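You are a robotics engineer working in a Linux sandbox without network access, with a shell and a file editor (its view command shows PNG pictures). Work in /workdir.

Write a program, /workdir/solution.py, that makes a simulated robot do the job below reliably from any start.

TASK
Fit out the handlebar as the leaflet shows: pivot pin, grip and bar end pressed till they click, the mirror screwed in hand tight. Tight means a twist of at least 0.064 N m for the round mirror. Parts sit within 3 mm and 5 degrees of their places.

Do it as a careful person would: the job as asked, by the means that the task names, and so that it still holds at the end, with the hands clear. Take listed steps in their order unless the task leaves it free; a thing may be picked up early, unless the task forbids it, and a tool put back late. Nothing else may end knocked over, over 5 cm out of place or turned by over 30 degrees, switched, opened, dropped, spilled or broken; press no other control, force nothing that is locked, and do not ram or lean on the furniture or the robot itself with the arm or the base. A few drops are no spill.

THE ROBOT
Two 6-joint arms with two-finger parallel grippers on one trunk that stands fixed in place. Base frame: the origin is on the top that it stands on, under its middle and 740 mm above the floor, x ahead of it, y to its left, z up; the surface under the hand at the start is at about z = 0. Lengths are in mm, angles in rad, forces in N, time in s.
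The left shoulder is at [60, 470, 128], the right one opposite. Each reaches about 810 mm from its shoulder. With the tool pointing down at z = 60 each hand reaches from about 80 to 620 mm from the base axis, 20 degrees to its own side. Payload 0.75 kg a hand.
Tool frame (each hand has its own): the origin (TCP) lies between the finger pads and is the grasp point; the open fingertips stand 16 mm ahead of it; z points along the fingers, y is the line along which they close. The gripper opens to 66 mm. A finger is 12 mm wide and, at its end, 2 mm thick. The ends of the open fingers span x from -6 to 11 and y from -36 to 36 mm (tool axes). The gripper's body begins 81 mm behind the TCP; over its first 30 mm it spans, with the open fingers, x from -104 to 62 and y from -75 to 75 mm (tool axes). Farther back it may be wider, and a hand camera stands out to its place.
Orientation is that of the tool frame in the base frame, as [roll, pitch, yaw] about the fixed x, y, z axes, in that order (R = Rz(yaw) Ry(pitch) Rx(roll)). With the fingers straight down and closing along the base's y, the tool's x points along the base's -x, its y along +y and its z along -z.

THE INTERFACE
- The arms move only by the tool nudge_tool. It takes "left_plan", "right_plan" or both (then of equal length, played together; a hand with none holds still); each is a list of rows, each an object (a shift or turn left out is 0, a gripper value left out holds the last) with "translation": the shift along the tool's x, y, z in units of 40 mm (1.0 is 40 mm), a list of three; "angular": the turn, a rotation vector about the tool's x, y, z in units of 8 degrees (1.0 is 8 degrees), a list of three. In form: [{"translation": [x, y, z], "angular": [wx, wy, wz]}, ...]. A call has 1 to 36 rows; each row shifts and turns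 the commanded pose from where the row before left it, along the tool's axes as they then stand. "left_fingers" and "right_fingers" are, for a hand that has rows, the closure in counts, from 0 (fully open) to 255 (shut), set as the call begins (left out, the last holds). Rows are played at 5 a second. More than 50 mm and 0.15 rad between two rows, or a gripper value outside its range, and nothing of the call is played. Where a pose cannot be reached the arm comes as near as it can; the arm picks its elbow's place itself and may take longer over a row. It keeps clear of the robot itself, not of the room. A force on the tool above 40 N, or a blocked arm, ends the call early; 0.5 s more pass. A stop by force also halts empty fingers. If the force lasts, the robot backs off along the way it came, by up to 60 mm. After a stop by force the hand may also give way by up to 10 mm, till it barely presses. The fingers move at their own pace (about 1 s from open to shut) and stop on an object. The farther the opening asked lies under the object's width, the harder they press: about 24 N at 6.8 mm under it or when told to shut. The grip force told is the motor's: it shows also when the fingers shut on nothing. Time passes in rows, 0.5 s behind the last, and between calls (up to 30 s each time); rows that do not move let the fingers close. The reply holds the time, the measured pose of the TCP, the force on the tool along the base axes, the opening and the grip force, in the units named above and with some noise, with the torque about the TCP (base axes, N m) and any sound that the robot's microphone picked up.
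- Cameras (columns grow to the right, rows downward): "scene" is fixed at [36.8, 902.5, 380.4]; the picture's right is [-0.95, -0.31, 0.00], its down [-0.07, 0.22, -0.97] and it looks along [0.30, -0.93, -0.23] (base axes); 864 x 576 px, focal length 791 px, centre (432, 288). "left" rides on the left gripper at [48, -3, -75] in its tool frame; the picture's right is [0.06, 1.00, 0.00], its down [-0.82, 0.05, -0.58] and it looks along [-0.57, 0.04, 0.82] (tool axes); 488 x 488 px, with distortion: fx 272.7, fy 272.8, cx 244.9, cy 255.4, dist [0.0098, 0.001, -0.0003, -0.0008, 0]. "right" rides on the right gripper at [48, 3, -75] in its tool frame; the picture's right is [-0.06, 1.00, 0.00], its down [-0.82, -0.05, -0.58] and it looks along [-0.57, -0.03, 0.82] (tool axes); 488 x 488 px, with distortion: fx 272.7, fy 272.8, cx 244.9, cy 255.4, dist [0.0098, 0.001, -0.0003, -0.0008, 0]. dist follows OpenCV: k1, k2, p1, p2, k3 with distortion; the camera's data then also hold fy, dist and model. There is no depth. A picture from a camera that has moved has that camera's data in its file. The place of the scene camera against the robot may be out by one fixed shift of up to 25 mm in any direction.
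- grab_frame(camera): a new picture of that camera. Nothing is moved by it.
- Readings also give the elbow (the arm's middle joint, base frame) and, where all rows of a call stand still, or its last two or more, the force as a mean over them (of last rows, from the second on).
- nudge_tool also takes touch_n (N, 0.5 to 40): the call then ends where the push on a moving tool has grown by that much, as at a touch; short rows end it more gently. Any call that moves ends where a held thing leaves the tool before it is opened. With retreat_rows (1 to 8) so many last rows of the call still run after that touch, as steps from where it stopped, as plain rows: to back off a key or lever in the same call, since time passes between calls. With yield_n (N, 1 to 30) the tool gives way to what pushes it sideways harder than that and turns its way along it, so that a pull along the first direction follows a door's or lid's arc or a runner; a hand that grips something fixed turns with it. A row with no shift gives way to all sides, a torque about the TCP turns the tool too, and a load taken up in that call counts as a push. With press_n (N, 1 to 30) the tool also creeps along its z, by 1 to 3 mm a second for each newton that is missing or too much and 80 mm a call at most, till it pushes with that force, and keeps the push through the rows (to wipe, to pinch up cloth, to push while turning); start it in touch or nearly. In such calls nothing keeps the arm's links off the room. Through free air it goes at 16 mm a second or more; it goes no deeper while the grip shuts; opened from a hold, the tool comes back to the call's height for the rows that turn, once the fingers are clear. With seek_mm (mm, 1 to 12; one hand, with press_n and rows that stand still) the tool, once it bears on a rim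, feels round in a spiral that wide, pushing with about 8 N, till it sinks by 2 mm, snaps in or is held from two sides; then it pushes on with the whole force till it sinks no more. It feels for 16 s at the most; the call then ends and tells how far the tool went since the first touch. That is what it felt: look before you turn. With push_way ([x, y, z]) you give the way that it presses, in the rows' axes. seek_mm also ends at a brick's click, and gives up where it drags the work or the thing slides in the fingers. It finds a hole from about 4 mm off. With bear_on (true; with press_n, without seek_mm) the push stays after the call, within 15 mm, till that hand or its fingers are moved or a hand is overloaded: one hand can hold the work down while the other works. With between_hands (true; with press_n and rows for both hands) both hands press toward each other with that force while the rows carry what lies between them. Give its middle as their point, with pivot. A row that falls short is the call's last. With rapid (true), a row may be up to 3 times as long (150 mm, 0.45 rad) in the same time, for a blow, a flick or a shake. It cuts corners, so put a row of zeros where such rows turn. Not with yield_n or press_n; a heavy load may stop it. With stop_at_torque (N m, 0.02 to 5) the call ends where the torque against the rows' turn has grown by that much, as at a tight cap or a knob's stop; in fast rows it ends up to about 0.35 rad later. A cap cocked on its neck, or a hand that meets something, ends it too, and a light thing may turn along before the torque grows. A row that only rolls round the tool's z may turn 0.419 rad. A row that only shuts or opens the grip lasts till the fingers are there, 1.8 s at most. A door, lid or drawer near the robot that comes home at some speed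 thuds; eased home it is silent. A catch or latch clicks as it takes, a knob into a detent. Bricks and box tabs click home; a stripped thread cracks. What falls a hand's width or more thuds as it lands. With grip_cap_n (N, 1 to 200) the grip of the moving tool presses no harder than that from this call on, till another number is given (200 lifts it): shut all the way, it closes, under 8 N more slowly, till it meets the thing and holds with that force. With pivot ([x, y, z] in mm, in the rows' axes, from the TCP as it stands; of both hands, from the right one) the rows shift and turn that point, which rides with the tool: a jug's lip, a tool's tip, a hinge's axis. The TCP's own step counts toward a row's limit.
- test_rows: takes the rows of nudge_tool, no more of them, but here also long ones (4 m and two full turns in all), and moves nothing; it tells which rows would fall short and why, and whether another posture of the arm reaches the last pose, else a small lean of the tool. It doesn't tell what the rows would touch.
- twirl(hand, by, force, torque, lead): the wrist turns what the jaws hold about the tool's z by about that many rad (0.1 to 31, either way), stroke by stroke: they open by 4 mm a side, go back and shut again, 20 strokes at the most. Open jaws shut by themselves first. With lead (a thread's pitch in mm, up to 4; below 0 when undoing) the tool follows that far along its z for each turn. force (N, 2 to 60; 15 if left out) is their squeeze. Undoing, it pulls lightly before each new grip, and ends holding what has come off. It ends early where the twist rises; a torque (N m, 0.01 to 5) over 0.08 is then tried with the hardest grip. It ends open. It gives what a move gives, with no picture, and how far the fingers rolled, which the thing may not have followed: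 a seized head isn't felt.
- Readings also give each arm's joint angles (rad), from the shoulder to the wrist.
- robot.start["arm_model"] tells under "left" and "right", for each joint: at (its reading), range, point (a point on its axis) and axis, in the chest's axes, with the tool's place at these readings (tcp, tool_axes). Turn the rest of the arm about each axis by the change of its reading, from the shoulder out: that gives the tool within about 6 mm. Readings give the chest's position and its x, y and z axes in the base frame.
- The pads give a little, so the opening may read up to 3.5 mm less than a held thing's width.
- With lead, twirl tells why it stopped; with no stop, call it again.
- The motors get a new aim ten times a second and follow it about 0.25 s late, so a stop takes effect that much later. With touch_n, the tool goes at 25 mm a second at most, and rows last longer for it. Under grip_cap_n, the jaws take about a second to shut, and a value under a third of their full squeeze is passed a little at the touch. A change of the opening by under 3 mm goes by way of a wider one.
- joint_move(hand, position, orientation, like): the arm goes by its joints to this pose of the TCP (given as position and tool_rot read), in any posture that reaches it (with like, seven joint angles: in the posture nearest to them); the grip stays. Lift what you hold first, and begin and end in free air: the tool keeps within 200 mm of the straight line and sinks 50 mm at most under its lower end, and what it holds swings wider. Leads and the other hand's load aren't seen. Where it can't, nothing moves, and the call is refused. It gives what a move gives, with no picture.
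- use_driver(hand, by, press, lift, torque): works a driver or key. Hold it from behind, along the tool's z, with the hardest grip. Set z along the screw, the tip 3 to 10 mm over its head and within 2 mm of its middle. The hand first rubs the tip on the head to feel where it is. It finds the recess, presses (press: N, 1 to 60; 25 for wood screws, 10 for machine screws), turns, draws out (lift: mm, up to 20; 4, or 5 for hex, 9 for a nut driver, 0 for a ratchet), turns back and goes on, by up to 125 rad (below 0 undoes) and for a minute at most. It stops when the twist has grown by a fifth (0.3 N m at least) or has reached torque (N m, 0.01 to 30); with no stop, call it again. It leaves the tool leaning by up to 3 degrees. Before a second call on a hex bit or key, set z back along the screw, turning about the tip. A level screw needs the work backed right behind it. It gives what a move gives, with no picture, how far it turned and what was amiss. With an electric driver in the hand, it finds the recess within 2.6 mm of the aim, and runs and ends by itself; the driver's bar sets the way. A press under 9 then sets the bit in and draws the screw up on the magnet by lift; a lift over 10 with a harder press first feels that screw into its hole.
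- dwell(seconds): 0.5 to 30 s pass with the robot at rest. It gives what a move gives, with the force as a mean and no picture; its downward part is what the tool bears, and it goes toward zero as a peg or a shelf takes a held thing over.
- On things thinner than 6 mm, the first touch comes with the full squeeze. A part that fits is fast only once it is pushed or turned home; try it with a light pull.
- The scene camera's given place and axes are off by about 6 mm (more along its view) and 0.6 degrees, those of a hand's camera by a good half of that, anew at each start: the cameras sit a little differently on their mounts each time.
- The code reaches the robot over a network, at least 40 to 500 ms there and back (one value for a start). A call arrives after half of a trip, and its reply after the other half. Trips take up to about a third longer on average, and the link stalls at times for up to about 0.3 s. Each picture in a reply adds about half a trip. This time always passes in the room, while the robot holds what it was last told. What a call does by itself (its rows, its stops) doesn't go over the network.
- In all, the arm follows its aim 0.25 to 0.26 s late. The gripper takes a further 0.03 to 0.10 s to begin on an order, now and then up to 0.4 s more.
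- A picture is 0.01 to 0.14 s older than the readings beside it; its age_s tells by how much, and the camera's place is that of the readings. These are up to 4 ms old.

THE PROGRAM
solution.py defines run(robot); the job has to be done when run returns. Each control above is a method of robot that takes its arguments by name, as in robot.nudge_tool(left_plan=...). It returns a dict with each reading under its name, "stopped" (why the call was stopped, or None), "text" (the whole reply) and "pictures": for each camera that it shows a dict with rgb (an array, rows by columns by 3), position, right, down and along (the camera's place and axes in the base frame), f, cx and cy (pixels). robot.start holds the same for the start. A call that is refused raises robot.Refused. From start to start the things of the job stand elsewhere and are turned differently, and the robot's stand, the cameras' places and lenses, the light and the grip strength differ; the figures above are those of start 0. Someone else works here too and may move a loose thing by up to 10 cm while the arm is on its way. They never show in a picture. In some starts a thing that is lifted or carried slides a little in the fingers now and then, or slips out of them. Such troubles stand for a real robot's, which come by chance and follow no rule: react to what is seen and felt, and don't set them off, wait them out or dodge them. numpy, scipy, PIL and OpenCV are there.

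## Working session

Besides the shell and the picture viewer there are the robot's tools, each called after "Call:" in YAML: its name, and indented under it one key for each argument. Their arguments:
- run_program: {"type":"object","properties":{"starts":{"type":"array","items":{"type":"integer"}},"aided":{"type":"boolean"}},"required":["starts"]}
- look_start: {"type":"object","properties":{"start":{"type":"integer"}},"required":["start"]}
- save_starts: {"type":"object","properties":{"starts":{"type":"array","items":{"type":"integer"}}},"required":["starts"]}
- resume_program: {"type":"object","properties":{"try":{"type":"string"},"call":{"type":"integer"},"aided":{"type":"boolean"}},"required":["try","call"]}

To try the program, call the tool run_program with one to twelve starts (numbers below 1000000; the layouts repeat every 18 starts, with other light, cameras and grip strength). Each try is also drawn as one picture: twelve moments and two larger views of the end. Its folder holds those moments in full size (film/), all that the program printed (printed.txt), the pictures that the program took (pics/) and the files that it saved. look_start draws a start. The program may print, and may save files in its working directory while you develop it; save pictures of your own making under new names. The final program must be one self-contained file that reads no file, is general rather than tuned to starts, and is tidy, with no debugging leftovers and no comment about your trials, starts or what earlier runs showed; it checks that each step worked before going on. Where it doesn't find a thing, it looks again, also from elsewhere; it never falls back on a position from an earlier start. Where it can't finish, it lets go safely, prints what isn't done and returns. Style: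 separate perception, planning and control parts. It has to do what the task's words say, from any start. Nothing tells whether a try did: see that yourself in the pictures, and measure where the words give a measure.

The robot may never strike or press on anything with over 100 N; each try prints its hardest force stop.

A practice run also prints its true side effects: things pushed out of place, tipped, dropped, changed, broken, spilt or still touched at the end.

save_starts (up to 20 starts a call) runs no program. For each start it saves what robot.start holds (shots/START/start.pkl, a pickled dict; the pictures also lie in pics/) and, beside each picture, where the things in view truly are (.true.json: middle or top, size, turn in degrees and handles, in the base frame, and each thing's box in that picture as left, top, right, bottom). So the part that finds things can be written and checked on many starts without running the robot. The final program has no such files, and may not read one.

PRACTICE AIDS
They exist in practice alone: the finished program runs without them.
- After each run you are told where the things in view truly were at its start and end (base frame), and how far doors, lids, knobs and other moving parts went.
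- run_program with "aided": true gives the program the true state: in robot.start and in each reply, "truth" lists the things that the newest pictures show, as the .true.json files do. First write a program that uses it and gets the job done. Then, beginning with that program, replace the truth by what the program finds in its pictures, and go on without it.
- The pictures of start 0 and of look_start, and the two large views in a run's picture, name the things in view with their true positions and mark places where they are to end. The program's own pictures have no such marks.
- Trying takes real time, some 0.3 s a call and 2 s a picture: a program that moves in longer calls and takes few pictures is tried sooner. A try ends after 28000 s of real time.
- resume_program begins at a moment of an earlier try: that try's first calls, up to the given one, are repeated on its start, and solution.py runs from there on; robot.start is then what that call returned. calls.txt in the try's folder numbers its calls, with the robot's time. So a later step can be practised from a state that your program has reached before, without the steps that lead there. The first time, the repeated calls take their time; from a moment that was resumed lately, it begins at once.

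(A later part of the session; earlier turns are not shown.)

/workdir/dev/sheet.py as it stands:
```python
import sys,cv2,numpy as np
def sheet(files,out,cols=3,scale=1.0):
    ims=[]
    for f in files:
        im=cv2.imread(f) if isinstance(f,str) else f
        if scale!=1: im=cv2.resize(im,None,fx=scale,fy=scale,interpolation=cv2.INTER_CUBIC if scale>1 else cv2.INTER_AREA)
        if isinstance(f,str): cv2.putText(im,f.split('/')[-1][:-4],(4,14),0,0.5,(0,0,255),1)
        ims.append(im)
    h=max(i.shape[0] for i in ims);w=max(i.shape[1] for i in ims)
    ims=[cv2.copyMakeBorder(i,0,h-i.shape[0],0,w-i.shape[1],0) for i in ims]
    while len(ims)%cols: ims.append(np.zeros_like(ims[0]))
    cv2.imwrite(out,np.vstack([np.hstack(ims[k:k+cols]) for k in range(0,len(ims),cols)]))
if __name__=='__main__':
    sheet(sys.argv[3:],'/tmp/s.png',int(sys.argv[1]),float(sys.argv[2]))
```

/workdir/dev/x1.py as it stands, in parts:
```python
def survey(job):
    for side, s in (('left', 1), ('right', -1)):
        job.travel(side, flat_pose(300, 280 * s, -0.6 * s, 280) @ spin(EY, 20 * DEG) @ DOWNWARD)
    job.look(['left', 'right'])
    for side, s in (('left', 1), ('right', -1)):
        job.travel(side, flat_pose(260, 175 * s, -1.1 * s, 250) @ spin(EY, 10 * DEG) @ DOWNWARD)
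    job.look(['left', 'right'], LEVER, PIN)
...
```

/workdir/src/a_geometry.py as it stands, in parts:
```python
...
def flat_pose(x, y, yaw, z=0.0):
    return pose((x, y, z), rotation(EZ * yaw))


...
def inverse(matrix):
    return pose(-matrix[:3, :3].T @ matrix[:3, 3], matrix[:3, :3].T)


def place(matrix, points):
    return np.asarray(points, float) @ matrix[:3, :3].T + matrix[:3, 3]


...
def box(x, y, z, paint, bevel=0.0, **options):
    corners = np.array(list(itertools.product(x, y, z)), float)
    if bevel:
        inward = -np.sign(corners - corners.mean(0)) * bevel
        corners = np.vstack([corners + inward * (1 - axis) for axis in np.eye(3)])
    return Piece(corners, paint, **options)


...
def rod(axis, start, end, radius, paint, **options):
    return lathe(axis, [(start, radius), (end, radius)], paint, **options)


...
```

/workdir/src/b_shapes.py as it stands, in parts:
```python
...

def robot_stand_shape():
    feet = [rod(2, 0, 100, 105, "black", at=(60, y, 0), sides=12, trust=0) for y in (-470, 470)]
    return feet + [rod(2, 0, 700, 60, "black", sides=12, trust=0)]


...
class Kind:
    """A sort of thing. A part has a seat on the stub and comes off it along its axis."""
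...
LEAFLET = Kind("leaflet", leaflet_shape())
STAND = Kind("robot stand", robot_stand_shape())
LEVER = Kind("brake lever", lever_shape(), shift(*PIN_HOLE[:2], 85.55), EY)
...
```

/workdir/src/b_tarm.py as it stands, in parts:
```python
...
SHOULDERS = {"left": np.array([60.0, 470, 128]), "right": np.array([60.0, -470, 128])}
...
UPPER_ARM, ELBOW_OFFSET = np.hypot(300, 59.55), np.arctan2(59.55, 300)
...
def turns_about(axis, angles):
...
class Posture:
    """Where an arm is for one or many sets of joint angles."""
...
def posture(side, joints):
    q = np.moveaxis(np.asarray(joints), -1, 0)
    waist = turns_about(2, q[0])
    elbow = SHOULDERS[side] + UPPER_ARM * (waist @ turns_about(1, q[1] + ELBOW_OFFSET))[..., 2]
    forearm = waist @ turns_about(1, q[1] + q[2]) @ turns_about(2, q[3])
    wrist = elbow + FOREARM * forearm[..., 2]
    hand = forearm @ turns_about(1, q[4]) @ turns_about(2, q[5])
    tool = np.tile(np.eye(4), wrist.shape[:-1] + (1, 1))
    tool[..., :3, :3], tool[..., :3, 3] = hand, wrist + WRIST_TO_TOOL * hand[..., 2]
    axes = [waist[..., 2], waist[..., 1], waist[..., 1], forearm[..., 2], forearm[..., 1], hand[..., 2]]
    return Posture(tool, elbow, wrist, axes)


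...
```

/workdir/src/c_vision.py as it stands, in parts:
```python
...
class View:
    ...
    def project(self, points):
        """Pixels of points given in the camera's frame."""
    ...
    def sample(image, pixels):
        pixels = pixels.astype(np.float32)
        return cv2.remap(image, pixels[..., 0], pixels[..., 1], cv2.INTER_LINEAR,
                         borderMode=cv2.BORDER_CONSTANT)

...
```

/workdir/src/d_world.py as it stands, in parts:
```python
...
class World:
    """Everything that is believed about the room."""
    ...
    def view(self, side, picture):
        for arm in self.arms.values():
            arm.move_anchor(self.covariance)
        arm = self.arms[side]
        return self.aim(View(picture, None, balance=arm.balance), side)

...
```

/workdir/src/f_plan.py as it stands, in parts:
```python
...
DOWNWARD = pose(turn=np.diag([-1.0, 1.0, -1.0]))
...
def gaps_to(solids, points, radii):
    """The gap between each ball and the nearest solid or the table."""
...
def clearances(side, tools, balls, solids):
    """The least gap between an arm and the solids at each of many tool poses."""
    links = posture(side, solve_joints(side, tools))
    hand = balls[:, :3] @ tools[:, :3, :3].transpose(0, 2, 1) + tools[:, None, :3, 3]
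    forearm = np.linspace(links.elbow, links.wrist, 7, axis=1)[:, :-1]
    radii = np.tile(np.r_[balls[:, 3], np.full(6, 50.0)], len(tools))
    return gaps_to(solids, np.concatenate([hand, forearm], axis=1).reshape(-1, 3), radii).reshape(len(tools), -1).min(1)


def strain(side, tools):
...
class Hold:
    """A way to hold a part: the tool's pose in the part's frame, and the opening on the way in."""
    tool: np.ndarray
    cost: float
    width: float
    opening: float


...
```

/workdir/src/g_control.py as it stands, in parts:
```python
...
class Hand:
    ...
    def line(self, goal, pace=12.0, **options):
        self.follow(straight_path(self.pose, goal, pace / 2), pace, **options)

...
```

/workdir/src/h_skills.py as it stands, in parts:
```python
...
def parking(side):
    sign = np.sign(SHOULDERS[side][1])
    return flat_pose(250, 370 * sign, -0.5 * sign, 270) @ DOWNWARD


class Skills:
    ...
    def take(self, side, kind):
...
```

Call:
run_program:
  starts: [0,1,2,3,4,5,6,7,8]
  aided: true

```text
start 0: the program ran to its end; ended at 33 s after 22 calls; force stops 0; side effects: none; picture: runs/021_start0/film.png
truly, at the start (base frame, mm): handlebar stub middle [308.0, -34.0, 57.0], turned 89.0 degrees; brake lever middle [171.0, 174.0, 6.0], turned 118.0 degrees; blue thrust ring middle [230.0, -299.0, 30.0], turned -61.0 degrees; throttle tube middle [297.0, -367.0, 31.0], turned -80.0 degrees; pivot pin middle [323.0, 168.0, 17.0], turned 3.0 degrees; hand grip middle [381.0, -376.0, 35.0], turned 91.0 degrees; red bar end middle [217.0, -400.0, 29.0], turned 83.0 degrees; round mirror middle [384.0, 302.0, 95.0], turned -77.0 degrees; grip board middle [317.0, -370.0, 12.0], turned -97.0 degrees; lever board middle [300.0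, 283.0, 17.0], turned -77.0 degrees; teal t-shirt middle [465.0, 742.0, 38.0], its own corners (two of the hem, then the upper outer ends) [[337.0, 791.0, 6.0], [407.0, 634.0, 6.0], [484.0, 661.0, 18.0], [428.0, 795.0, 5.0]], the middle of its top edge [508.0, 660.0, 8.0], 13% lying open; washing basket middle [343.0, 734.0, 43.0], turned -90.0 degrees; teal t-shirt middle [213.0, 732.0, 40.0], its own corners (two of the hem, then the upper outer ends) [[278.0, 752.0, 6.0], [266.0, 762.0, 6.0], [298.0, 727.0, 5.0], [249.0, 847.0, 44.0]], the middle of its top edge [165.0, 764.0, 80.0], 12% lying open
truly, at the end (base frame, mm): handlebar stub middle [308.0, -34.0, 57.0], turned 89.0 degrees; brake lever middle [171.0, 174.0, 6.0], turned 118.0 degrees; blue thrust ring middle [230.0, -299.0, 30.0], turned -61.0 degrees; throttle tube middle [297.0, -367.0, 31.0], turned -80.0 degrees; pivot pin middle [323.0, 168.0, 17.0], turned 3.0 degrees; hand grip middle [381.0, -376.0, 35.0], turned 91.0 degrees; round mirror middle [384.0, 302.0, 95.0], turned -77.0 degrees; lever board middle [300.0, 283.0, 17.0], turned -77.0 degrees; handlebar leaflet middle [589.0, -6.0, 133.0], turned -89.0 degrees; grip board middle [317.0, -370.0, 12.0], turned -97.0 degrees

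start 1: the program ran to its end; ended at 45 s after 23 calls; force stops 0; side effects: none; picture: runs/021_start1/film.png
truly, at the start (base frame, mm): handlebar stub middle [270.0, -20.0, 57.0], turned 126.0 degrees; brake lever middle [154.0, 292.0, 12.0], turned 21.0 degrees; blue thrust ring middle [199.0, -270.0, 30.0], turned -62.0 degrees; throttle tube middle [265.0, -340.0, 31.0], turned -81.0 degrees; pivot pin middle [300.0, 403.0, 26.0], turned 30.0 degrees; hand grip middle [349.0, -351.0, 35.0], turned 90.0 degrees; red bar end middle [185.0, -371.0, 29.0], turned 82.0 degrees; round mirror middle [342.0, 315.0, 95.0], turned -84.0 degrees; grip board middle [285.0, -343.0, 12.0], turned -98.0 degrees; handlebar leaflet middle [556.0, 44.0, 133.0], turned -85.0 degrees; lever board middle [257.0, 305.0, 17.0], turned -84.0 degrees
truly, at the end (base frame, mm): handlebar stub middle [270.0, -20.0, 57.0], turned 126.0 degrees; brake lever middle [154.0, 292.0, 12.0], turned 21.0 degrees; blue thrust ring middle [199.0, -270.0, 30.0], turned -62.0 degrees; throttle tube middle [265.0, -340.0, 31.0], turned -81.0 degrees; pivot pin middle [300.0, 403.0, 26.0], turned 30.0 degrees; hand grip middle [349.0, -351.0, 35.0], turned 90.0 degrees; red bar end middle [185.0, -371.0, 29.0], turned 82.0 degrees; round mirror middle [342.0, 315.0, 95.0], turned -84.0 degrees; handlebar leaflet middle [556.0, 44.0, 133.0], turned -85.0 degrees; lever board middle [257.0, 305.0, 17.0], turned -84.0 degrees; grip board middle [285.0, -343.0, 12.0], turned -98.0 degrees
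[1] REPLY joint_move ['head pan, tilt: [0.077, 1.119]']
[2] REPLY nudge_tool ['head pan, tilt: [0.077, 1.119]']
[3] REPLY joint_move ['head pan, tilt: [0.077, 1.119]']
[4] REPLY nudge_tool ['head pan, tilt: [0.077, 1.119]']
[5] REPLY dwell ['head pan, tilt: [0.077, 1.119]']
[8] REPLY nudge_tool ['head pan, tilt: [0.077, 1.119]']
[9] REPLY nudge_tool ['the right upper arm leant on something, up to 47 N', 'head pan, tilt: [0.077, 1.119]', 'hardest press of base, trunk or arm so far: 42 N', 'stops so far: 1', 'stopped in row 9 (right hand): the arm was blocked (upper arm on something outside); the commanded pose is now the measured one']
[9] right 200 a move ended early (stopped in row 9 (right hand): the arm was blocked (upper arm on something outside); the commanded pose is now the measured one)
[10] REPLY dwell ['head pan, tilt: [0.077, 1.119]', 'hardest press of base, trunk or arm so far: 42 N', 'stops so far: 1']
[13] REPLY nudge_tool ['head pan, tilt: [0.077, 1.119]', 'hardest press of base, trunk or arm so far: 42 N', 'stops so far: 1']
[14] REPLY joint_move ['head pan, tilt: [0.077, 1.119]', 'hardest press of base, trunk or arm so far: 42 N', 'stops so far: 1']
[15] REPLY nudge_tool ['head pan, tilt: [0.077, 1.119]', 'hardest press of base, trunk or arm so far: 42 N', 'stops so far: 1']
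[16] REPLY dwell ['head pan, tilt: [0.077, 1.119]', 'hardest press of base, trunk or arm so far: 42 N', 'stops so far: 1']
[19] REPLY nudge_tool ['head pan, tilt: [0.077, 1.119]', 'hardest press of base, trunk or arm so far: 42 N', 'stops so far: 1']
[20] REPLY nudge_tool ['head pan, tilt: [0.077, 1.119]', 'hardest press of base, trunk or arm so far: 42 N', 'stops so far: 1']
[21] REPLY dwell ['head pan, tilt: [0.077, 1.119]', 'hardest press of base, trunk or arm so far: 42 N', 'stops so far: 1']

start 2: the program ran to its end; ended at 34 s after 23 calls; force stops 0; side effects: none; picture: runs/021_start2/film.png
truly, at the start (base frame, mm): handlebar stub middle [389.0, -33.0, 57.0], turned -172.0 degrees; brake lever middle [231.0, 328.0, 12.0], turned 179.0 degrees; blue thrust ring middle [303.0, -232.0, 30.0], turned -73.0 degrees; throttle tube middle [355.0, -312.0, 31.0], turned -91.0 degrees; hand grip middle [436.0, -338.0, 35.0], turned 80.0 degrees; red bar end middle [271.0, -329.0, 29.0], turned 72.0 degrees; round mirror middle [462.0, 322.0, 95.0], turned -93.0 degrees; grip board middle [374.0, -319.0, 12.0], turned -108.0 degrees; lever board middle [376.0, 326.0, 17.0], turned -93.0 degrees; washing basket middle [393.0, 784.0, 43.0], turned -90.0 degrees; teal t-shirt middle [515.0, 792.0, 38.0], its own corners (two of the hem, then the upper outer ends) [[387.0, 841.0, 6.0], [457.0, 684.0, 6.0], [534.0, 711.0, 18.0], [478.0, 845.0, 5.0]], the middle of its top edge [558.0, 710.0, 8.0], 13% lying open; teal t-shirt middle [263.0, 782.0, 40.0], its own corners (two of the hem, then the upper outer ends) [[328.0, 802.0, 6.0], [316.0, 812.0, 6.0], [348.0, 777.0, 5.0], [299.0, 897.0, 44.0]], the middle of its top edge [215.0, 814.0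, 80.0], 12% lying open
truly, at the end (base frame, mm): handlebar stub middle [389.0, -33.0, 57.0], turned -172.0 degrees; brake lever middle [231.0, 328.0, 12.0], turned 179.0 degrees; blue thrust ring middle [303.0, -232.0, 30.0], turned -73.0 degrees; throttle tube middle [355.0, -312.0, 31.0], turned -91.0 degrees; hand grip middle [436.0, -338.0, 35.0], turned 80.0 degrees; red bar end middle [271.0, -329.0, 29.0], turned 72.0 degrees; round mirror middle [462.0, 322.0, 95.0], turned -93.0 degrees; grip board middle [374.0, -319.0, 12.0], turned -108.0 degrees; lever board middle [376.0, 326.0, 17.0], turned -93.0 degrees; handlebar leaflet middle [668.0, 3.0, 133.0], turned -88.0 degrees
[9] REPLY nudge_tool ['the right upper arm leant on something, up to 93 N', 'hardest press of base, trunk or arm so far: 92 N', 'stops so far: 1', 'stopped in row 8 (right hand): the arm was blocked (upper arm on something outside); the commanded pose is now the measured one']
[9] right 200 a move ended early (stopped in row 8 (right hand): the arm was blocked (upper arm on something outside); the commanded pose is now the measured one)
[10] REPLY dwell ['the right upper arm leant on something, up to 6 N', 'hardest press of base, trunk or arm so far: 92 N', 'stops so far: 1']
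[13] REPLY nudge_tool ['hardest press of base, trunk or arm so far: 92 N', 'stops so far: 1']
[14] REPLY joint_move ['hardest press of base, trunk or arm so far: 92 N', 'stops so far: 1']
[15] REPLY nudge_tool ['the right upper arm leant on something, up to 7 N', 'hardest press of base, trunk or arm so far: 92 N', 'stops so far: 1']
[16] REPLY dwell ['hardest press of base, trunk or arm so far: 92 N', 'stops so far: 1']
[19] REPLY nudge_tool ['hardest press of base, trunk or arm so far: 92 N', 'stops so far: 1']
[20] REPLY nudge_tool ['hardest press of base, trunk or arm so far: 92 N', 'stops so far: 1']
[21] REPLY dwell ['hardest press of base, trunk or arm so far: 92 N', 'stops so far: 1']

start 3: the program ran to its end; ended at 33 s after 23 calls; force stops 0; side effects: none; picture: runs/021_start3/film.png
truly, at the start (base frame, mm): handlebar stub middle [291.0, -20.0, 57.0], turned -164.0 degrees; brake lever middle [160.0, 159.0, 6.0], turned -169.0 degrees; blue thrust ring middle [229.0, -300.0, 30.0], turned -50.0 degrees; throttle tube middle [309.0, -353.0, 31.0], turned -68.0 degrees; hand grip middle [393.0, -345.0, 35.0], turned 103.0 degrees; red bar end middle [237.0, -402.0, 29.0], turned 95.0 degrees; round mirror middle [415.0, 339.0, 95.0], turned -84.0 degrees; grip board middle [329.0, -352.0, 12.0], turned -85.0 degrees; handlebar leaflet middle [598.0, 33.0, 133.0], turned -90.0 degrees; lever board middle [329.0, 330.0, 17.0], turned -84.0 degrees
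truly, at the end (base frame, mm): handlebar stub middle [291.0, -20.0, 57.0], turned -164.0 degrees; brake lever middle [160.0, 159.0, 6.0], turned -169.0 degrees; blue thrust ring middle [229.0, -300.0, 30.0], turned -50.0 degrees; throttle tube middle [309.0, -353.0, 31.0], turned -68.0 degrees; hand grip middle [393.0, -345.0, 35.0], turned 103.0 degrees; red bar end middle [237.0, -402.0, 29.0], turned 95.0 degrees; round mirror middle [415.0, 339.0, 95.0], turned -84.0 degrees; lever board middle [329.0, 330.0, 17.0], turned -84.0 degrees; handlebar leaflet middle [598.0, 33.0, 133.0], turned -90.0 degrees; grip board middle [329.0, -352.0, 12.0], turned -85.0 degrees
[9] REPLY nudge_tool ['the right upper arm leant on something, up to 94 N', 'hardest press of base, trunk or arm so far: 93 N', 'stops so far: 1', 'stopped in row 8 (right hand): the arm was blocked (upper arm on something outside); the commanded pose is now the measured one']
[9] right 200 a move ended early (stopped in row 8 (right hand): the arm was blocked (upper arm on something outside); the commanded pose is now the measured one)
[10] REPLY dwell ['the right upper arm leant on something, up to 18 N', 'hardest press of base, trunk or arm so far: 93 N', 'stops so far: 1']
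[13] REPLY nudge_tool ['hardest press of base, trunk or arm so far: 93 N', 'stops so far: 1']
[14] REPLY joint_move ['the right upper arm leant on something, up to 4 N', 'hardest press of base, trunk or arm so far: 93 N', 'stops so far: 1']
[15] REPLY nudge_tool ['the right upper arm leant on something, up to 7 N', 'hardest press of base, trunk or arm so far: 93 N', 'stops so far: 1']
[16] REPLY dwell ['hardest press of base, trunk or arm so far: 93 N', 'stops so far: 1']
[19] REPLY nudge_tool ['hardest press of base, trunk or arm so far: 93 N', 'stops so far: 1']
[20] REPLY nudge_tool ['hardest press of base, trunk or arm so far: 93 N', 'stops so far: 1']
[21] REPLY dwell ['hardest press of base, trunk or arm so far: 93 N', 'stops so far: 1']

start 4: the program ran to its end; ended at 41 s after 22 calls; force stops 0; side effects: none; picture: runs/021_start4/film.png
truly, at the start (base frame, mm): handlebar stub middle [275.0, -51.0, 57.0], turned -146.0 degrees; brake lever middle [301.0, 270.0, 22.0], turned -55.0 degrees; blue thrust ring middle [201.0, -306.0, 30.0], turned -49.0 degrees; throttle tube middle [281.0, -358.0, 31.0], turned -67.0 degrees; pivot pin middle [183.0, 99.0, 17.0], turned -53.0 degrees; hand grip middle [366.0, -349.0, 35.0], turned 104.0 degrees; red bar end middle [211.0, -408.0, 29.0], turned 95.0 degrees; round mirror middle [407.0, 269.0, 95.0], turned -101.0 degrees; grip board middle [301.0, -357.0, 12.0], turned -85.0 degrees; lever board middle [323.0, 285.0, 17.0], turned -101.0 degrees; teal t-shirt middle [213.0, 732.0, 40.0], its own corners (two of the hem, then the upper outer ends) [[278.0, 752.0, 6.0], [266.0, 762.0, 6.0], [298.0, 727.0, 5.0], [249.0, 847.0, 44.0]], the middle of its top edge [165.0, 764.0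, 80.0], 12% lying open; washing basket middle [343.0, 734.0, 43.0], turned -90.0 degrees; teal t-shirt middle [465.0, 742.0, 38.0], its own corners (two of the hem, then the upper outer ends) [[337.0, 791.0, 6.0], [407.0, 634.0, 6.0], [484.0, 661.0, 18.0], [428.0, 795.0, 5.0]], the middle of its top edge [508.0, 660.0, 8.0], 13% lying open
truly, at the end (base frame, mm): handlebar stub middle [275.0, -51.0, 57.0], turned -146.0 degrees; brake lever middle [301.0, 270.0, 22.0], turned -55.0 degrees; blue thrust ring middle [201.0, -306.0, 30.0], turned -49.0 degrees; throttle tube middle [281.0, -358.0, 31.0], turned -67.0 degrees; pivot pin middle [183.0, 99.0, 17.0], turned -53.0 degrees; hand grip middle [366.0, -349.0, 35.0], turned 104.0 degrees; red bar end middle [211.0, -408.0, 29.0], turned 95.0 degrees; round mirror middle [407.0, 269.0, 95.0], turned -101.0 degrees; lever board middle [323.0, 285.0, 17.0], turned -101.0 degrees; grip board middle [301.0, -357.0, 12.0], turned -85.0 degrees; handlebar leaflet middle [619.0, 18.0, 133.0], turned -92.0 degrees

start 5: the program ran to its end; ended at 29 s after 23 calls; force stops 0; side effects: none; picture: runs/021_start5/film.png
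truly, at the start (base frame, mm): handlebar stub middle [378.0, 99.0, 57.0], turned -8.0 degrees; brake lever middle [348.0, 365.0, 24.0], turned 101.0 degrees; blue thrust ring middle [250.0, -280.0, 30.0], turned -33.0 degrees; throttle tube middle [341.0, -308.0, 31.0], turned -52.0 degrees; pivot pin middle [526.0, 302.0, 17.0], turned 145.0 degrees; hand grip middle [420.0, -277.0, 35.0], turned 119.0 degrees; red bar end middle [287.0, -375.0, 29.0], turned 111.0 degrees; round mirror middle [464.0, 312.0, 95.0], turned -90.0 degrees; grip board middle [360.0, -302.0, 12.0], turned -69.0 degrees; lever board middle [378.0, 312.0, 17.0], turned -90.0 degrees; handlebar leaflet middle [675.0, 43.0, 133.0], turned -89.0 degrees
truly, at the end (base frame, mm): handlebar stub middle [378.0, 99.0, 57.0], turned -8.0 degrees; brake lever middle [348.0, 365.0, 24.0], turned 101.0 degrees; blue thrust ring middle [250.0, -280.0, 30.0], turned -33.0 degrees; throttle tube middle [341.0, -308.0, 31.0], turned -52.0 degrees; pivot pin middle [526.0, 302.0, 17.0], turned 145.0 degrees; hand grip middle [420.0, -277.0, 35.0], turned 119.0 degrees; red bar end middle [287.0, -375.0, 29.0], turned 111.0 degrees; round mirror middle [464.0, 312.0, 95.0], turned -90.0 degrees; grip board middle [360.0, -302.0, 12.0], turned -69.0 degrees; lever board middle [378.0, 312.0, 17.0], turned -90.0 degrees; handlebar leaflet middle [675.0, 43.0, 133.0], turned -89.0 degrees
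[9] REPLY nudge_tool ['the right upper arm leant on something, up to 48 N', 'hardest press of base, trunk or arm so far: 43 N', 'stops so far: 1', 'stopped in row 9 (right hand): the arm was blocked (upper arm on something outside); the commanded pose is now the measured one']
[9] right 200 a move ended early (stopped in row 9 (right hand): the arm was blocked (upper arm on something outside); the commanded pose is now the measured one)
[10] REPLY dwell ['the right upper arm leant on something, up to 17 N', 'hardest press of base, trunk or arm so far: 43 N', 'stops so far: 1']
[13] REPLY nudge_tool ['the right upper arm leant on something, up to 4 N', 'hardest press of base, trunk or arm so far: 43 N', 'stops so far: 1']
[14] REPLY joint_move ['hardest press of base, trunk or arm so far: 43 N', 'stops so far: 1']
[15] REPLY nudge_tool ['hardest press of base, trunk or arm so far: 43 N', 'stops so far: 1']
[16] REPLY dwell ['hardest press of base, trunk or arm so far: 43 N', 'stops so far: 1']
[19] REPLY nudge_tool ['hardest press of base, trunk or arm so far: 43 N', 'stops so far: 1']
[20] REPLY nudge_tool ['hardest press of base, trunk or arm so far: 43 N', 'stops so far: 1']
[21] REPLY dwell ['hardest press of base, trunk or arm so far: 43 N', 'stops so far: 1']

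start 6: the program ran to its end; ended at 35 s after 23 calls; force stops 0; side effects: none; picture: runs/021_start6/film.png
truly, at the start (base frame, mm): handlebar stub middle [301.0, -11.0, 57.0], turned 66.0 degrees; brake lever middle [200.0, 259.0, 11.0], turned -128.0 degrees; blue thrust ring middle [306.0, -261.0, 30.0], turned -65.0 degrees; throttle tube middle [368.0, -334.0, 31.0], turned -84.0 degrees; pivot pin middle [308.0, 314.0, 26.0], turned 49.0 degrees; hand grip middle [452.0, -349.0, 35.0], turned 87.0 degrees; red bar end middle [287.0, -361.0, 29.0], turned 79.0 degrees; round mirror middle [451.0, 322.0, 95.0], turned -88.0 degrees; grip board middle [388.0, -338.0, 12.0], turned -101.0 degrees; lever board middle [365.0, 318.0, 17.0], turned -88.0 degrees; handlebar leaflet middle [667.0, 0.0, 133.0], turned -91.0 degrees
truly, at the end (base frame, mm): handlebar stub middle [301.0, -11.0, 57.0], turned 66.0 degrees; brake lever middle [200.0, 259.0, 11.0], turned -128.0 degrees; blue thrust ring middle [306.0, -261.0, 30.0], turned -65.0 degrees; throttle tube middle [368.0, -334.0, 31.0], turned -84.0 degrees; pivot pin middle [308.0, 314.0, 26.0], turned 49.0 degrees; hand grip middle [452.0, -349.0, 35.0], turned 87.0 degrees; red bar end middle [287.0, -361.0, 29.0], turned 79.0 degrees; round mirror middle [451.0, 322.0, 95.0], turned -88.0 degrees; lever board middle [365.0, 318.0, 17.0], turned -88.0 degrees; grip board middle [388.0, -338.0, 12.0], turned -101.0 degrees; handlebar leaflet middle [667.0, 0.0, 133.0], turned -91.0 degrees
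[9] REPLY nudge_tool ['the right upper arm leant on something, up to 49 N', 'hardest press of base, trunk or arm so far: 42 N', 'stops so far: 1', 'stopped in row 9 (right hand): the arm was blocked (upper arm on something outside); the commanded pose is now the measured one']
[9] right 200 a move ended early (stopped in row 9 (right hand): the arm was blocked (upper arm on something outside); the commanded pose is now the measured one)
[10] REPLY dwell ['the right upper arm leant on something, up to 9 N', 'hardest press of base, trunk or arm so far: 42 N', 'stops so far: 1']
[13] REPLY nudge_tool ['the right upper arm leant on something, up to 9 N', 'hardest press of base, trunk or arm so far: 42 N', 'stops so far: 1']
[14] REPLY joint_move ['the right upper arm leant on something, up to 6 N', 'hardest press of base, trunk or arm so far: 42 N', 'stops so far: 1']
[15] REPLY nudge_tool ['the right upper arm leant on something, up to 5 N', 'hardest press of base, trunk or arm so far: 42 N', 'stops so far: 1']
[16] REPLY dwell ['hardest press of base, trunk or arm so far: 42 N', 'stops so far: 1']
[19] REPLY nudge_tool ['hardest press of base, trunk or arm so far: 42 N', 'stops so far: 1']
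[20] REPLY nudge_tool ['hardest press of base, trunk or arm so far: 42 N', 'stops so far: 1']
[21] REPLY dwell ['hardest press of base, trunk or arm so far: 42 N', 'stops so far: 1']

start 7: the program ran to its end; ended at 37 s after 23 calls; force stops 0; side effects: none; picture: runs/021_start7/film.png
truly, at the start (base frame, mm): handlebar stub middle [341.0, 74.0, 57.0], turned 12.0 degrees; brake lever middle [254.0, 338.0, 15.0], turned -98.0 degrees; blue thrust ring middle [278.0, -246.0, 30.0], turned -48.0 degrees; throttle tube middle [359.0, -296.0, 31.0], turned -66.0 degrees; pivot pin middle [506.0, 211.0, 17.0], turned -77.0 degrees; hand grip middle [444.0, -286.0, 35.0], turned 105.0 degrees; red bar end middle [290.0, -347.0, 29.0], turned 97.0 degrees; round mirror middle [455.0, 308.0, 95.0], turned -98.0 degrees; grip board middle [379.0, -295.0, 12.0], turned -83.0 degrees; lever board middle [370.0, 320.0, 17.0], turned -98.0 degrees; handlebar leaflet middle [655.0, 19.0, 133.0], turned -90.0 degrees
truly, at the end (base frame, mm): handlebar stub middle [341.0, 74.0, 57.0], turned 12.0 degrees; brake lever middle [254.0, 338.0, 15.0], turned -98.0 degrees; blue thrust ring middle [278.0, -246.0, 30.0], turned -48.0 degrees; throttle tube middle [359.0, -296.0, 31.0], turned -66.0 degrees; pivot pin middle [506.0, 211.0, 17.0], turned -77.0 degrees; hand grip middle [444.0, -286.0, 35.0], turned 105.0 degrees; red bar end middle [290.0, -347.0, 29.0], turned 97.0 degrees; round mirror middle [455.0, 308.0, 95.0], turned -98.0 degrees; grip board middle [379.0, -295.0, 12.0], turned -83.0 degrees; lever board middle [370.0, 320.0, 17.0], turned -98.0 degrees; handlebar leaflet middle [655.0, 19.0, 133.0], turned -90.0 degrees
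[9] REPLY nudge_tool ['the right upper arm leant on something, up to 52 N', 'hardest press of base, trunk or arm so far: 51 N', 'stops so far: 1', 'stopped in row 9 (right hand): the arm was blocked (upper arm on something outside); the commanded pose is now the measured one']
[9] right 200 a move ended early (stopped in row 9 (right hand): the arm was blocked (upper arm on something outside); the commanded pose is now the measured one)
[10] REPLY dwell ['the right upper arm leant on something, up to 10 N', 'hardest press of base, trunk or arm so far: 51 N', 'stops so far: 1']
[13] REPLY nudge_tool ['hardest press of base, trunk or arm so far: 51 N', 'stops so far: 1']
[14] REPLY joint_move ['hardest press of base, trunk or arm so far: 51 N', 'stops so far: 1']
[15] REPLY nudge_tool ['hardest press of base, trunk or arm so far: 51 N', 'stops so far: 1']
[16] REPLY dwell ['hardest press of base, trunk or arm so far: 51 N', 'stops so far: 1']
[19] REPLY nudge_tool ['hardest press of base, trunk or arm so far: 51 N', 'stops so far: 1']
[20] REPLY nudge_tool ['hardest press of base, trunk or arm so far: 51 N', 'stops so far: 1']
[21] REPLY dwell ['hardest press of base, trunk or arm so far: 51 N', 'stops so far: 1']

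start 8: the program ran to its end; ended at 33 s after 23 calls; force stops 0; side effects: none; picture: runs/021_start8/film.png
truly, at the start (base frame, mm): handlebar stub middle [321.0, -41.0, 57.0], turned 45.0 degrees; brake lever middle [156.0, 257.0, 6.0], turned -65.0 degrees; blue thrust ring middle [273.0, -289.0, 30.0], turned -59.0 degrees; throttle tube middle [343.0, -355.0, 31.0], turned -78.0 degrees; pivot pin middle [296.0, 122.0, 17.0], turned 130.0 degrees; hand grip middle [427.0, -362.0, 35.0], turned 93.0 degrees; red bar end middle [264.0, -391.0, 29.0], turned 85.0 degrees; round mirror middle [435.0, 292.0, 95.0], turned -89.0 degrees; grip board middle [363.0, -357.0, 12.0], turned -95.0 degrees; lever board middle [349.0, 290.0, 17.0], turned -89.0 degrees; washing basket middle [393.0, 784.0, 43.0], turned -90.0 degrees; teal t-shirt middle [515.0, 792.0, 38.0], its own corners (two of the hem, then the upper outer ends) [[387.0, 841.0, 6.0], [457.0, 684.0, 6.0], [534.0, 711.0, 18.0], [478.0, 845.0, 5.0]], the middle of its top edge [558.0, 710.0, 8.0], 13% lying open; teal t-shirt middle [263.0, 782.0, 40.0], its own corners (two of the hem, then the upper outer ends) [[328.0, 802.0, 6.0], [316.0, 812.0, 6.0], [348.0, 777.0, 5.0], [299.0, 897.0, 44.0]], the middle of its top edge [215.0, 814.0, 80.0], 12% lying open
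truly, at the end (base frame, mm): handlebar stub middle [321.0, -41.0, 57.0], turned 45.0 degrees; brake lever middle [156.0, 257.0, 6.0], turned -65.0 degrees; throttle tube middle [343.0, -355.0, 31.0], turned -78.0 degrees; pivot pin middle [296.0, 122.0, 17.0], turned 130.0 degrees; hand grip middle [427.0, -362.0, 35.0], turned 93.0 degrees; red bar end middle [264.0, -391.0, 29.0], turned 85.0 degrees; round mirror middle [435.0, 292.0, 95.0], turned -89.0 degrees; lever board middle [349.0, 290.0, 17.0], turned -89.0 degrees; grip board middle [363.0, -357.0, 12.0], turned -95.0 degrees; handlebar leaflet middle [657.0, -45.0, 133.0], turned -95.0 degrees
[9] REPLY nudge_tool ['the right upper arm leant on something, up to 46 N', 'hardest press of base, trunk or arm so far: 41 N', 'stops so far: 1', 'stopped in row 9 (right hand): the arm was blocked (upper arm on something outside); the commanded pose is now the measured one']
[9] right 200 a move ended early (stopped in row 9 (right hand): the arm was blocked (upper arm on something outside); the commanded pose is now the measured one)
[10] REPLY dwell ['the right upper arm leant on something, up to 14 N', 'hardest press of base, trunk or arm so far: 41 N', 'stops so far: 1']
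[13] REPLY nudge_tool ['the right upper arm leant on something, up to 8 N', 'hardest press of base, trunk or arm so far: 41 N', 'stops so far: 1']
[14] REPLY joint_move ['the right upper arm leant on something, up to 5 N', 'hardest press of base, trunk or arm so far: 41 N', 'stops so far: 1']
[15] REPLY nudge_tool ['the right upper arm leant on something, up to 4 N', 'hardest press of base, trunk or arm so far: 41 N', 'stops so far: 1']
[16] REPLY dwell ['hardest press of base, trunk or arm so far: 41 N', 'stops so far: 1']
[19] REPLY nudge_tool ['hardest press of base, trunk or arm so far: 41 N', 'stops so far: 1']
[20] REPLY nudge_tool ['hardest press of base, trunk or arm so far: 41 N', 'stops so far: 1']
[21] REPLY dwell ['hardest press of base, trunk or arm so far: 41 N', 'stops so far: 1']
```

```bash
cd /workdir; ls runs/021_start3/film; cat runs/021_start3/calls.txt | head -12 | cut -c1-200
cat > /tmp/a.py <<'EOF'
import sys; sys.path.insert(0,'/workdir/dev')
from lib import *
for s in range(9):
    st,data,T=pickle.load(open(f'/workdir/runs/021_start{s}/survey.pkl','rb'))
    r=data[1][0]; print(s,r['right_position'],r['right_joint angles'],r['right_elbow'],'|',r['left_joint angles'],r['left_elbow'], st['right_joint angles'][:2],st['left_joint angles'][:2])
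EOF
python /tmp/a.py
```

```text
00_0s.png
01_6s.png
02_6s.png
03_13s.png
04_13s.png
05_19s.png
06_19s.png
07_24s.png
08_24s.png
09_32s.png
10_32s.png
11_33s.png
1 2.9 s joint_move
2 6.3 s nudge_tool
3 7.2 s joint_move
4 9.1 s nudge_tool
5 10.2 s dwell
6 10.3 s grab_frame
7 10.4 s grab_frame
8 13.0 s nudge_tool
9 15.4 s nudge_tool
10 16.5 s dwell
11 16.6 s grab_frame
12 16.8 s grab_frame
0 [200.6, -298.3, 301.1] [0.883, -0.424, 0.0, 1.742, 0.002, 1.82, 0.384] [16.0, -523.0, 426.0] | [0.874, -0.429, 0.0, 1.747, 0.002, 1.822, 0.375] [15.1, 523.8, 426.0] [0.415, -0.106] [-0.002, -0.052]
1 [205.3, -297.8, 300.4] [0.867, -0.41, 0.0, 1.735, 0.003, 1.82, 0.375] [17.9, -519.9, 426.9] | [0.885, -0.426, 0.0, 1.751, -0.002, 1.817, 0.384] [16.1, 523.9, 426.0] [0.653, -0.094] [1.079, 0.527]
2 [216.7, -299.3, 301.8] [0.827, -0.387, 0.0, 1.712, 0.002, 1.822, 0.36] [20.8, -512.9, 428.0] | [0.878, -0.433, 0.0, 1.747, 0.003, 1.824, 0.377] [13.9, 525.0, 424.9] [0.667, -0.037] [0.002, -0.065]
3 [217.9, -299.2, 300.2] [0.826, -0.384, 0.0, 1.714, -0.002, 1.82, 0.361] [21.1, -512.2, 429.1] | [0.885, -0.433, 0.0, 1.751, -0.003, 1.817, 0.382] [14.9, 525.0, 424.9] [0.442, -0.213] [1.091, 0.679]
4 [200.1, -301.0, 301.9] [0.878, -0.431, 0.0, 1.745, 0.0, 1.824, 0.379] [14.0, -525.1, 424.8] | [0.88, -0.433, 0.0, 1.747, -0.002, 1.824, 0.38] [14.0, 525.1, 425.1] [0.429, -0.211] [-0.003, -0.337]
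5 [207.7, -299.6, 301.5] [0.857, -0.408, 0.0, 1.73, 0.0, 1.824, 0.365] [17.9, -518.8, 427.0] | [0.881, -0.429, 0.0, 1.747, 0.0, 1.82, 0.382] [14.8, 525.0, 425.9] [0.871, 0.094] [0.93, 0.494]
6 [210.3, -301.7, 301.8] [0.843, -0.408, 0.0, 1.728, 0.0, 1.826, 0.361] [17.0, -518.0, 427.0] | [0.878, -0.433, 0.0, 1.749, 0.002, 1.822, 0.375] [14.0, 525.0, 424.9] [0.665, -0.049] [1.07, 0.442]
7 [209.0, -297.6, 301.0] [0.864, -0.401, 0.0, 1.724, -0.005, 1.822, 0.382] [20.0, -516.9, 427.1] | [0.88, -0.429, 0.0, 1.745, 0.0, 1.819, 0.38] [15.0, 524.0, 426.1] [0.681, 0.021] [0.918, 0.412]
8 [208.9, -300.3, 303.4] [0.85, -0.41, 0.0, 1.724, 0.0, 1.826, 0.367] [17.0, -519.1, 426.9] | [0.885, -0.426, 0.0, 1.745, -0.003, 1.82, 0.387] [15.9, 523.9, 426.1] [0.145, -0.204] [0.002, -0.044]
```

View /workdir/runs/021_start3/film.png

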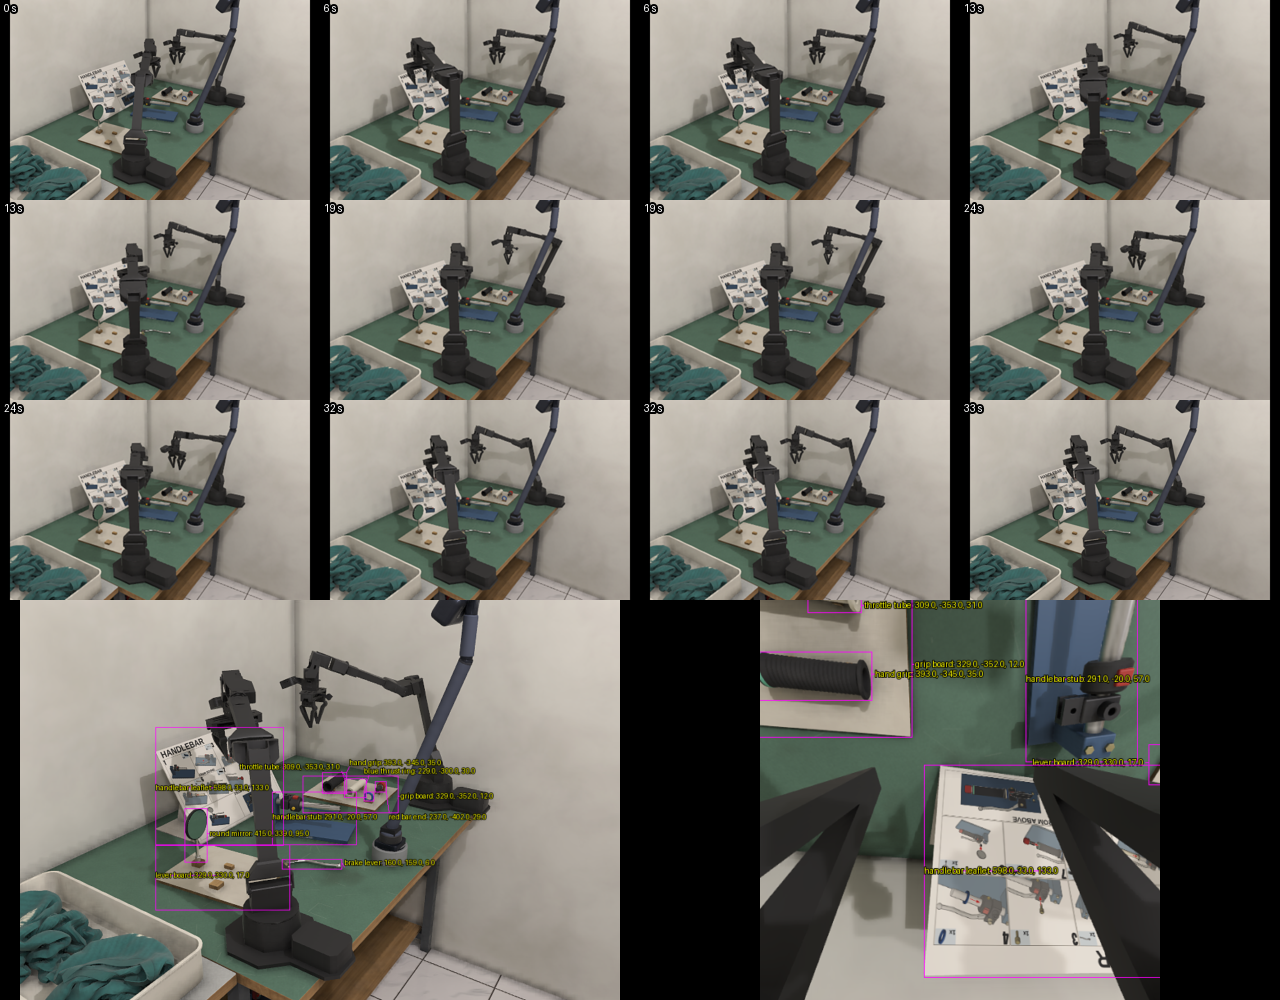

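```bash
cd /workdir; cat >> dev/lib.py <<'EOF'
def survey_views(s,run='021'):
    st,data,T=pickle.load(open(glob.glob(f'/workdir/runs/{run}*_start{s}/survey.pkl')[0],'rb'))
    w=World(st); steps=[(st,{k:st['pictures'][k] for k in SHOULDERS})]+data
    return w,steps,T
def ortho(view,z=0,x=(-100,900),y=(-800,700),mm=2.5):
    X,Y=np.meshgrid(np.arange(x[1],x[0],-mm),np.arange(y[1],y[0],-mm),indexing='ij'); P=np.dstack([X,Y,np.full(X.shape,z)])
    loc=place(inverse(view.camera),P); px=view.project(loc); im=view.sample(view.rgb,px); im[loc[...,2]<20]=0
    return np.clip(im,0,255).astype('uint8')[...,::-1]
EOF
cat > /tmp/a.py <<'EOF'
import sys; sys.path.insert(0,'/workdir/dev')
from lib import *
ims=[]
for s in (0,1,2,3,5,8):
    w,steps,T=survey_views(s)
    r,p=steps[1]
    for a in w.arms.values(): a.take(r)
    v=w.view('right',p['right']); im=ortho(v,y=(-800,100),mm=3).copy()
    for y in (-600,-700): cv2.line(im,(int((100-y)/3),0),(int((100-y)/3),400),(0,0,255),1)
    for x in (700,800): cv2.line(im,(0,int((900-x)/3)),(400,int((900-x)/3)),(0,0,255),1)
    ims.append(im)
sheet(ims,'/tmp/s.png',6)
EOF
python /tmp/a.py
```

```text
(no output)
```

View /tmp/s.png

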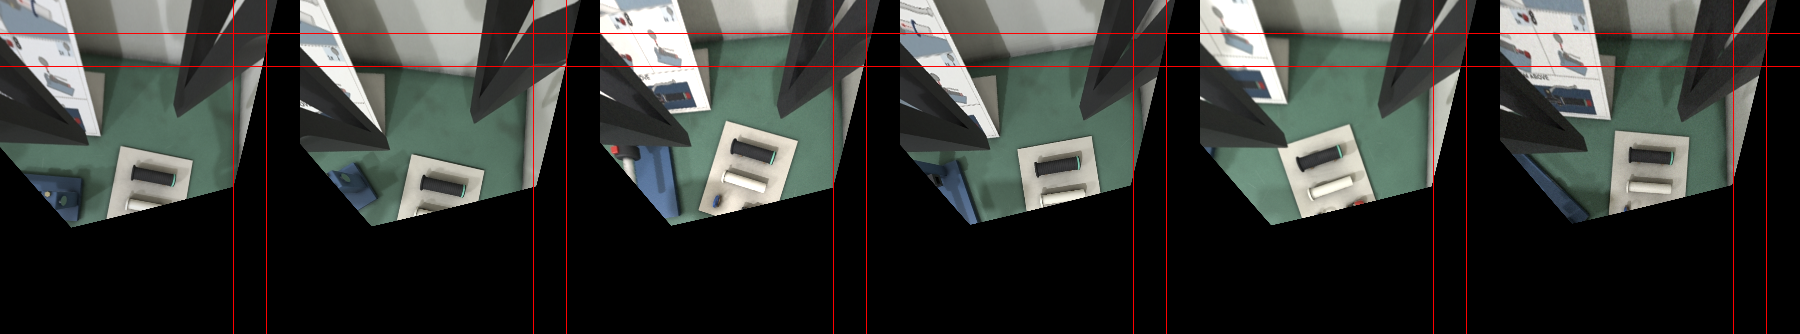

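```bash
cd /workdir; python - <<'EOF'
import re
p='src/b_shapes.py'; s=open(p).read()
s=s.replace('''def robot_stand_shape():
    feet = [rod(2, 0, 100, 105, "black", at=(60, y, 0), sides=12, trust=0) for y in (-470, 470)]
    return feet + [rod(2, 0, 700, 60, "black", sides=12, trust=0)]
''','''def surroundings_shape():
    """The robot's own feet and mast, and the bounds of the bench, which the arms stay within."""
    feet = [rod(2, 0, 100, 105, "black", at=(60, y, 0), sides=12, trust=0) for y in (-470, 470)]
    return feet + [rod(2, 0, 700, 60, "black", sides=12, trust=0),
                   box((-400, 900), (-800, -575), (0, 900), "paper", trust=0),
                   box((690, 900), (-800, 900), (0, 900), "paper", trust=0),
                   box((0, 900), (590, 900), (0, 120), "paper", trust=0)]
''').replace('STAND = Kind("robot stand", robot_stand_shape())','STAND = Kind("surroundings", surroundings_shape())')
open(p,'w').write(s)
p='src/b_tarm.py'; s=open(p).read()
s=s.replace('''    tool: np.ndarray
    elbow: np.ndarray''','''    tool: np.ndarray
    corner: np.ndarray      # where the upper arm bends toward the elbow
    elbow: np.ndarray''')
s=s.replace('''    elbow = SHOULDERS[side] + UPPER''','''    corner = SHOULDERS[side] + UPPER_ARM * np.cos(ELBOW_OFFSET) * (waist @ turns_about(1, q[1]))[..., 2]
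    elbow = SHOULDERS[side] + UPPER''').replace("Posture(tool, elbow, wrist, axes)","Posture(tool, corner, elbow, wrist, axes)")
open(p,'w').write(s)
p='src/f_plan.py'; s=open(p).read()
s=s.replace('''    forearm = np.linspace(links.elbow, links.wrist, 7, axis=1)[:, :-1]
    radii = np.tile(np.r_[balls[:, 3], np.full(6, 50.0)], len(tools))
    return gaps_to(solids, np.concatenate([hand, forearm], axis=1).reshape(-1, 3), radii).reshape(len(tools), -1).min(1)
''','''    forearm = np.linspace(links.elbow, links.wrist, 7, axis=1)[:, :-1]
    points = np.concatenate([hand, forearm, links.corner[:, None]], axis=1).reshape(-1, 3)
    radii = np.tile(np.r_[balls[:, 3], np.full(6, 50.0), 35.0], len(tools))
    return gaps_to(solids, points, radii).reshape(len(tools), -1).min(1)
''')
open(p,'w').write(s)
p='src/h_skills.py'; s=open(p).read()
s=s.replace("flat_pose(250, 370 * sign, -0.5 * sign, 270)","flat_pose(300, 380 * sign, -0.4 * sign, 280)")
open(p,'w').write(s)
EOF
cat > /tmp/a.py <<'EOF'
import sys; sys.path.insert(0,'/workdir/dev')
from lib import *
ims=[]
for s in (1,2,4,5,6,7):
    w,steps,T=survey_views(s)
    for k in (2,):
        r,p=steps[k]
        for a in w.arms.values(): a.take(r)
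        v=w.view('left',p['left']); ims.append(np.clip(v.rgb,0,255).astype('uint8')[...,::-1])
sheet(ims,'/tmp/s.png',3,1.1)
EOF
python /tmp/a.py
```

```text
(no output)
```

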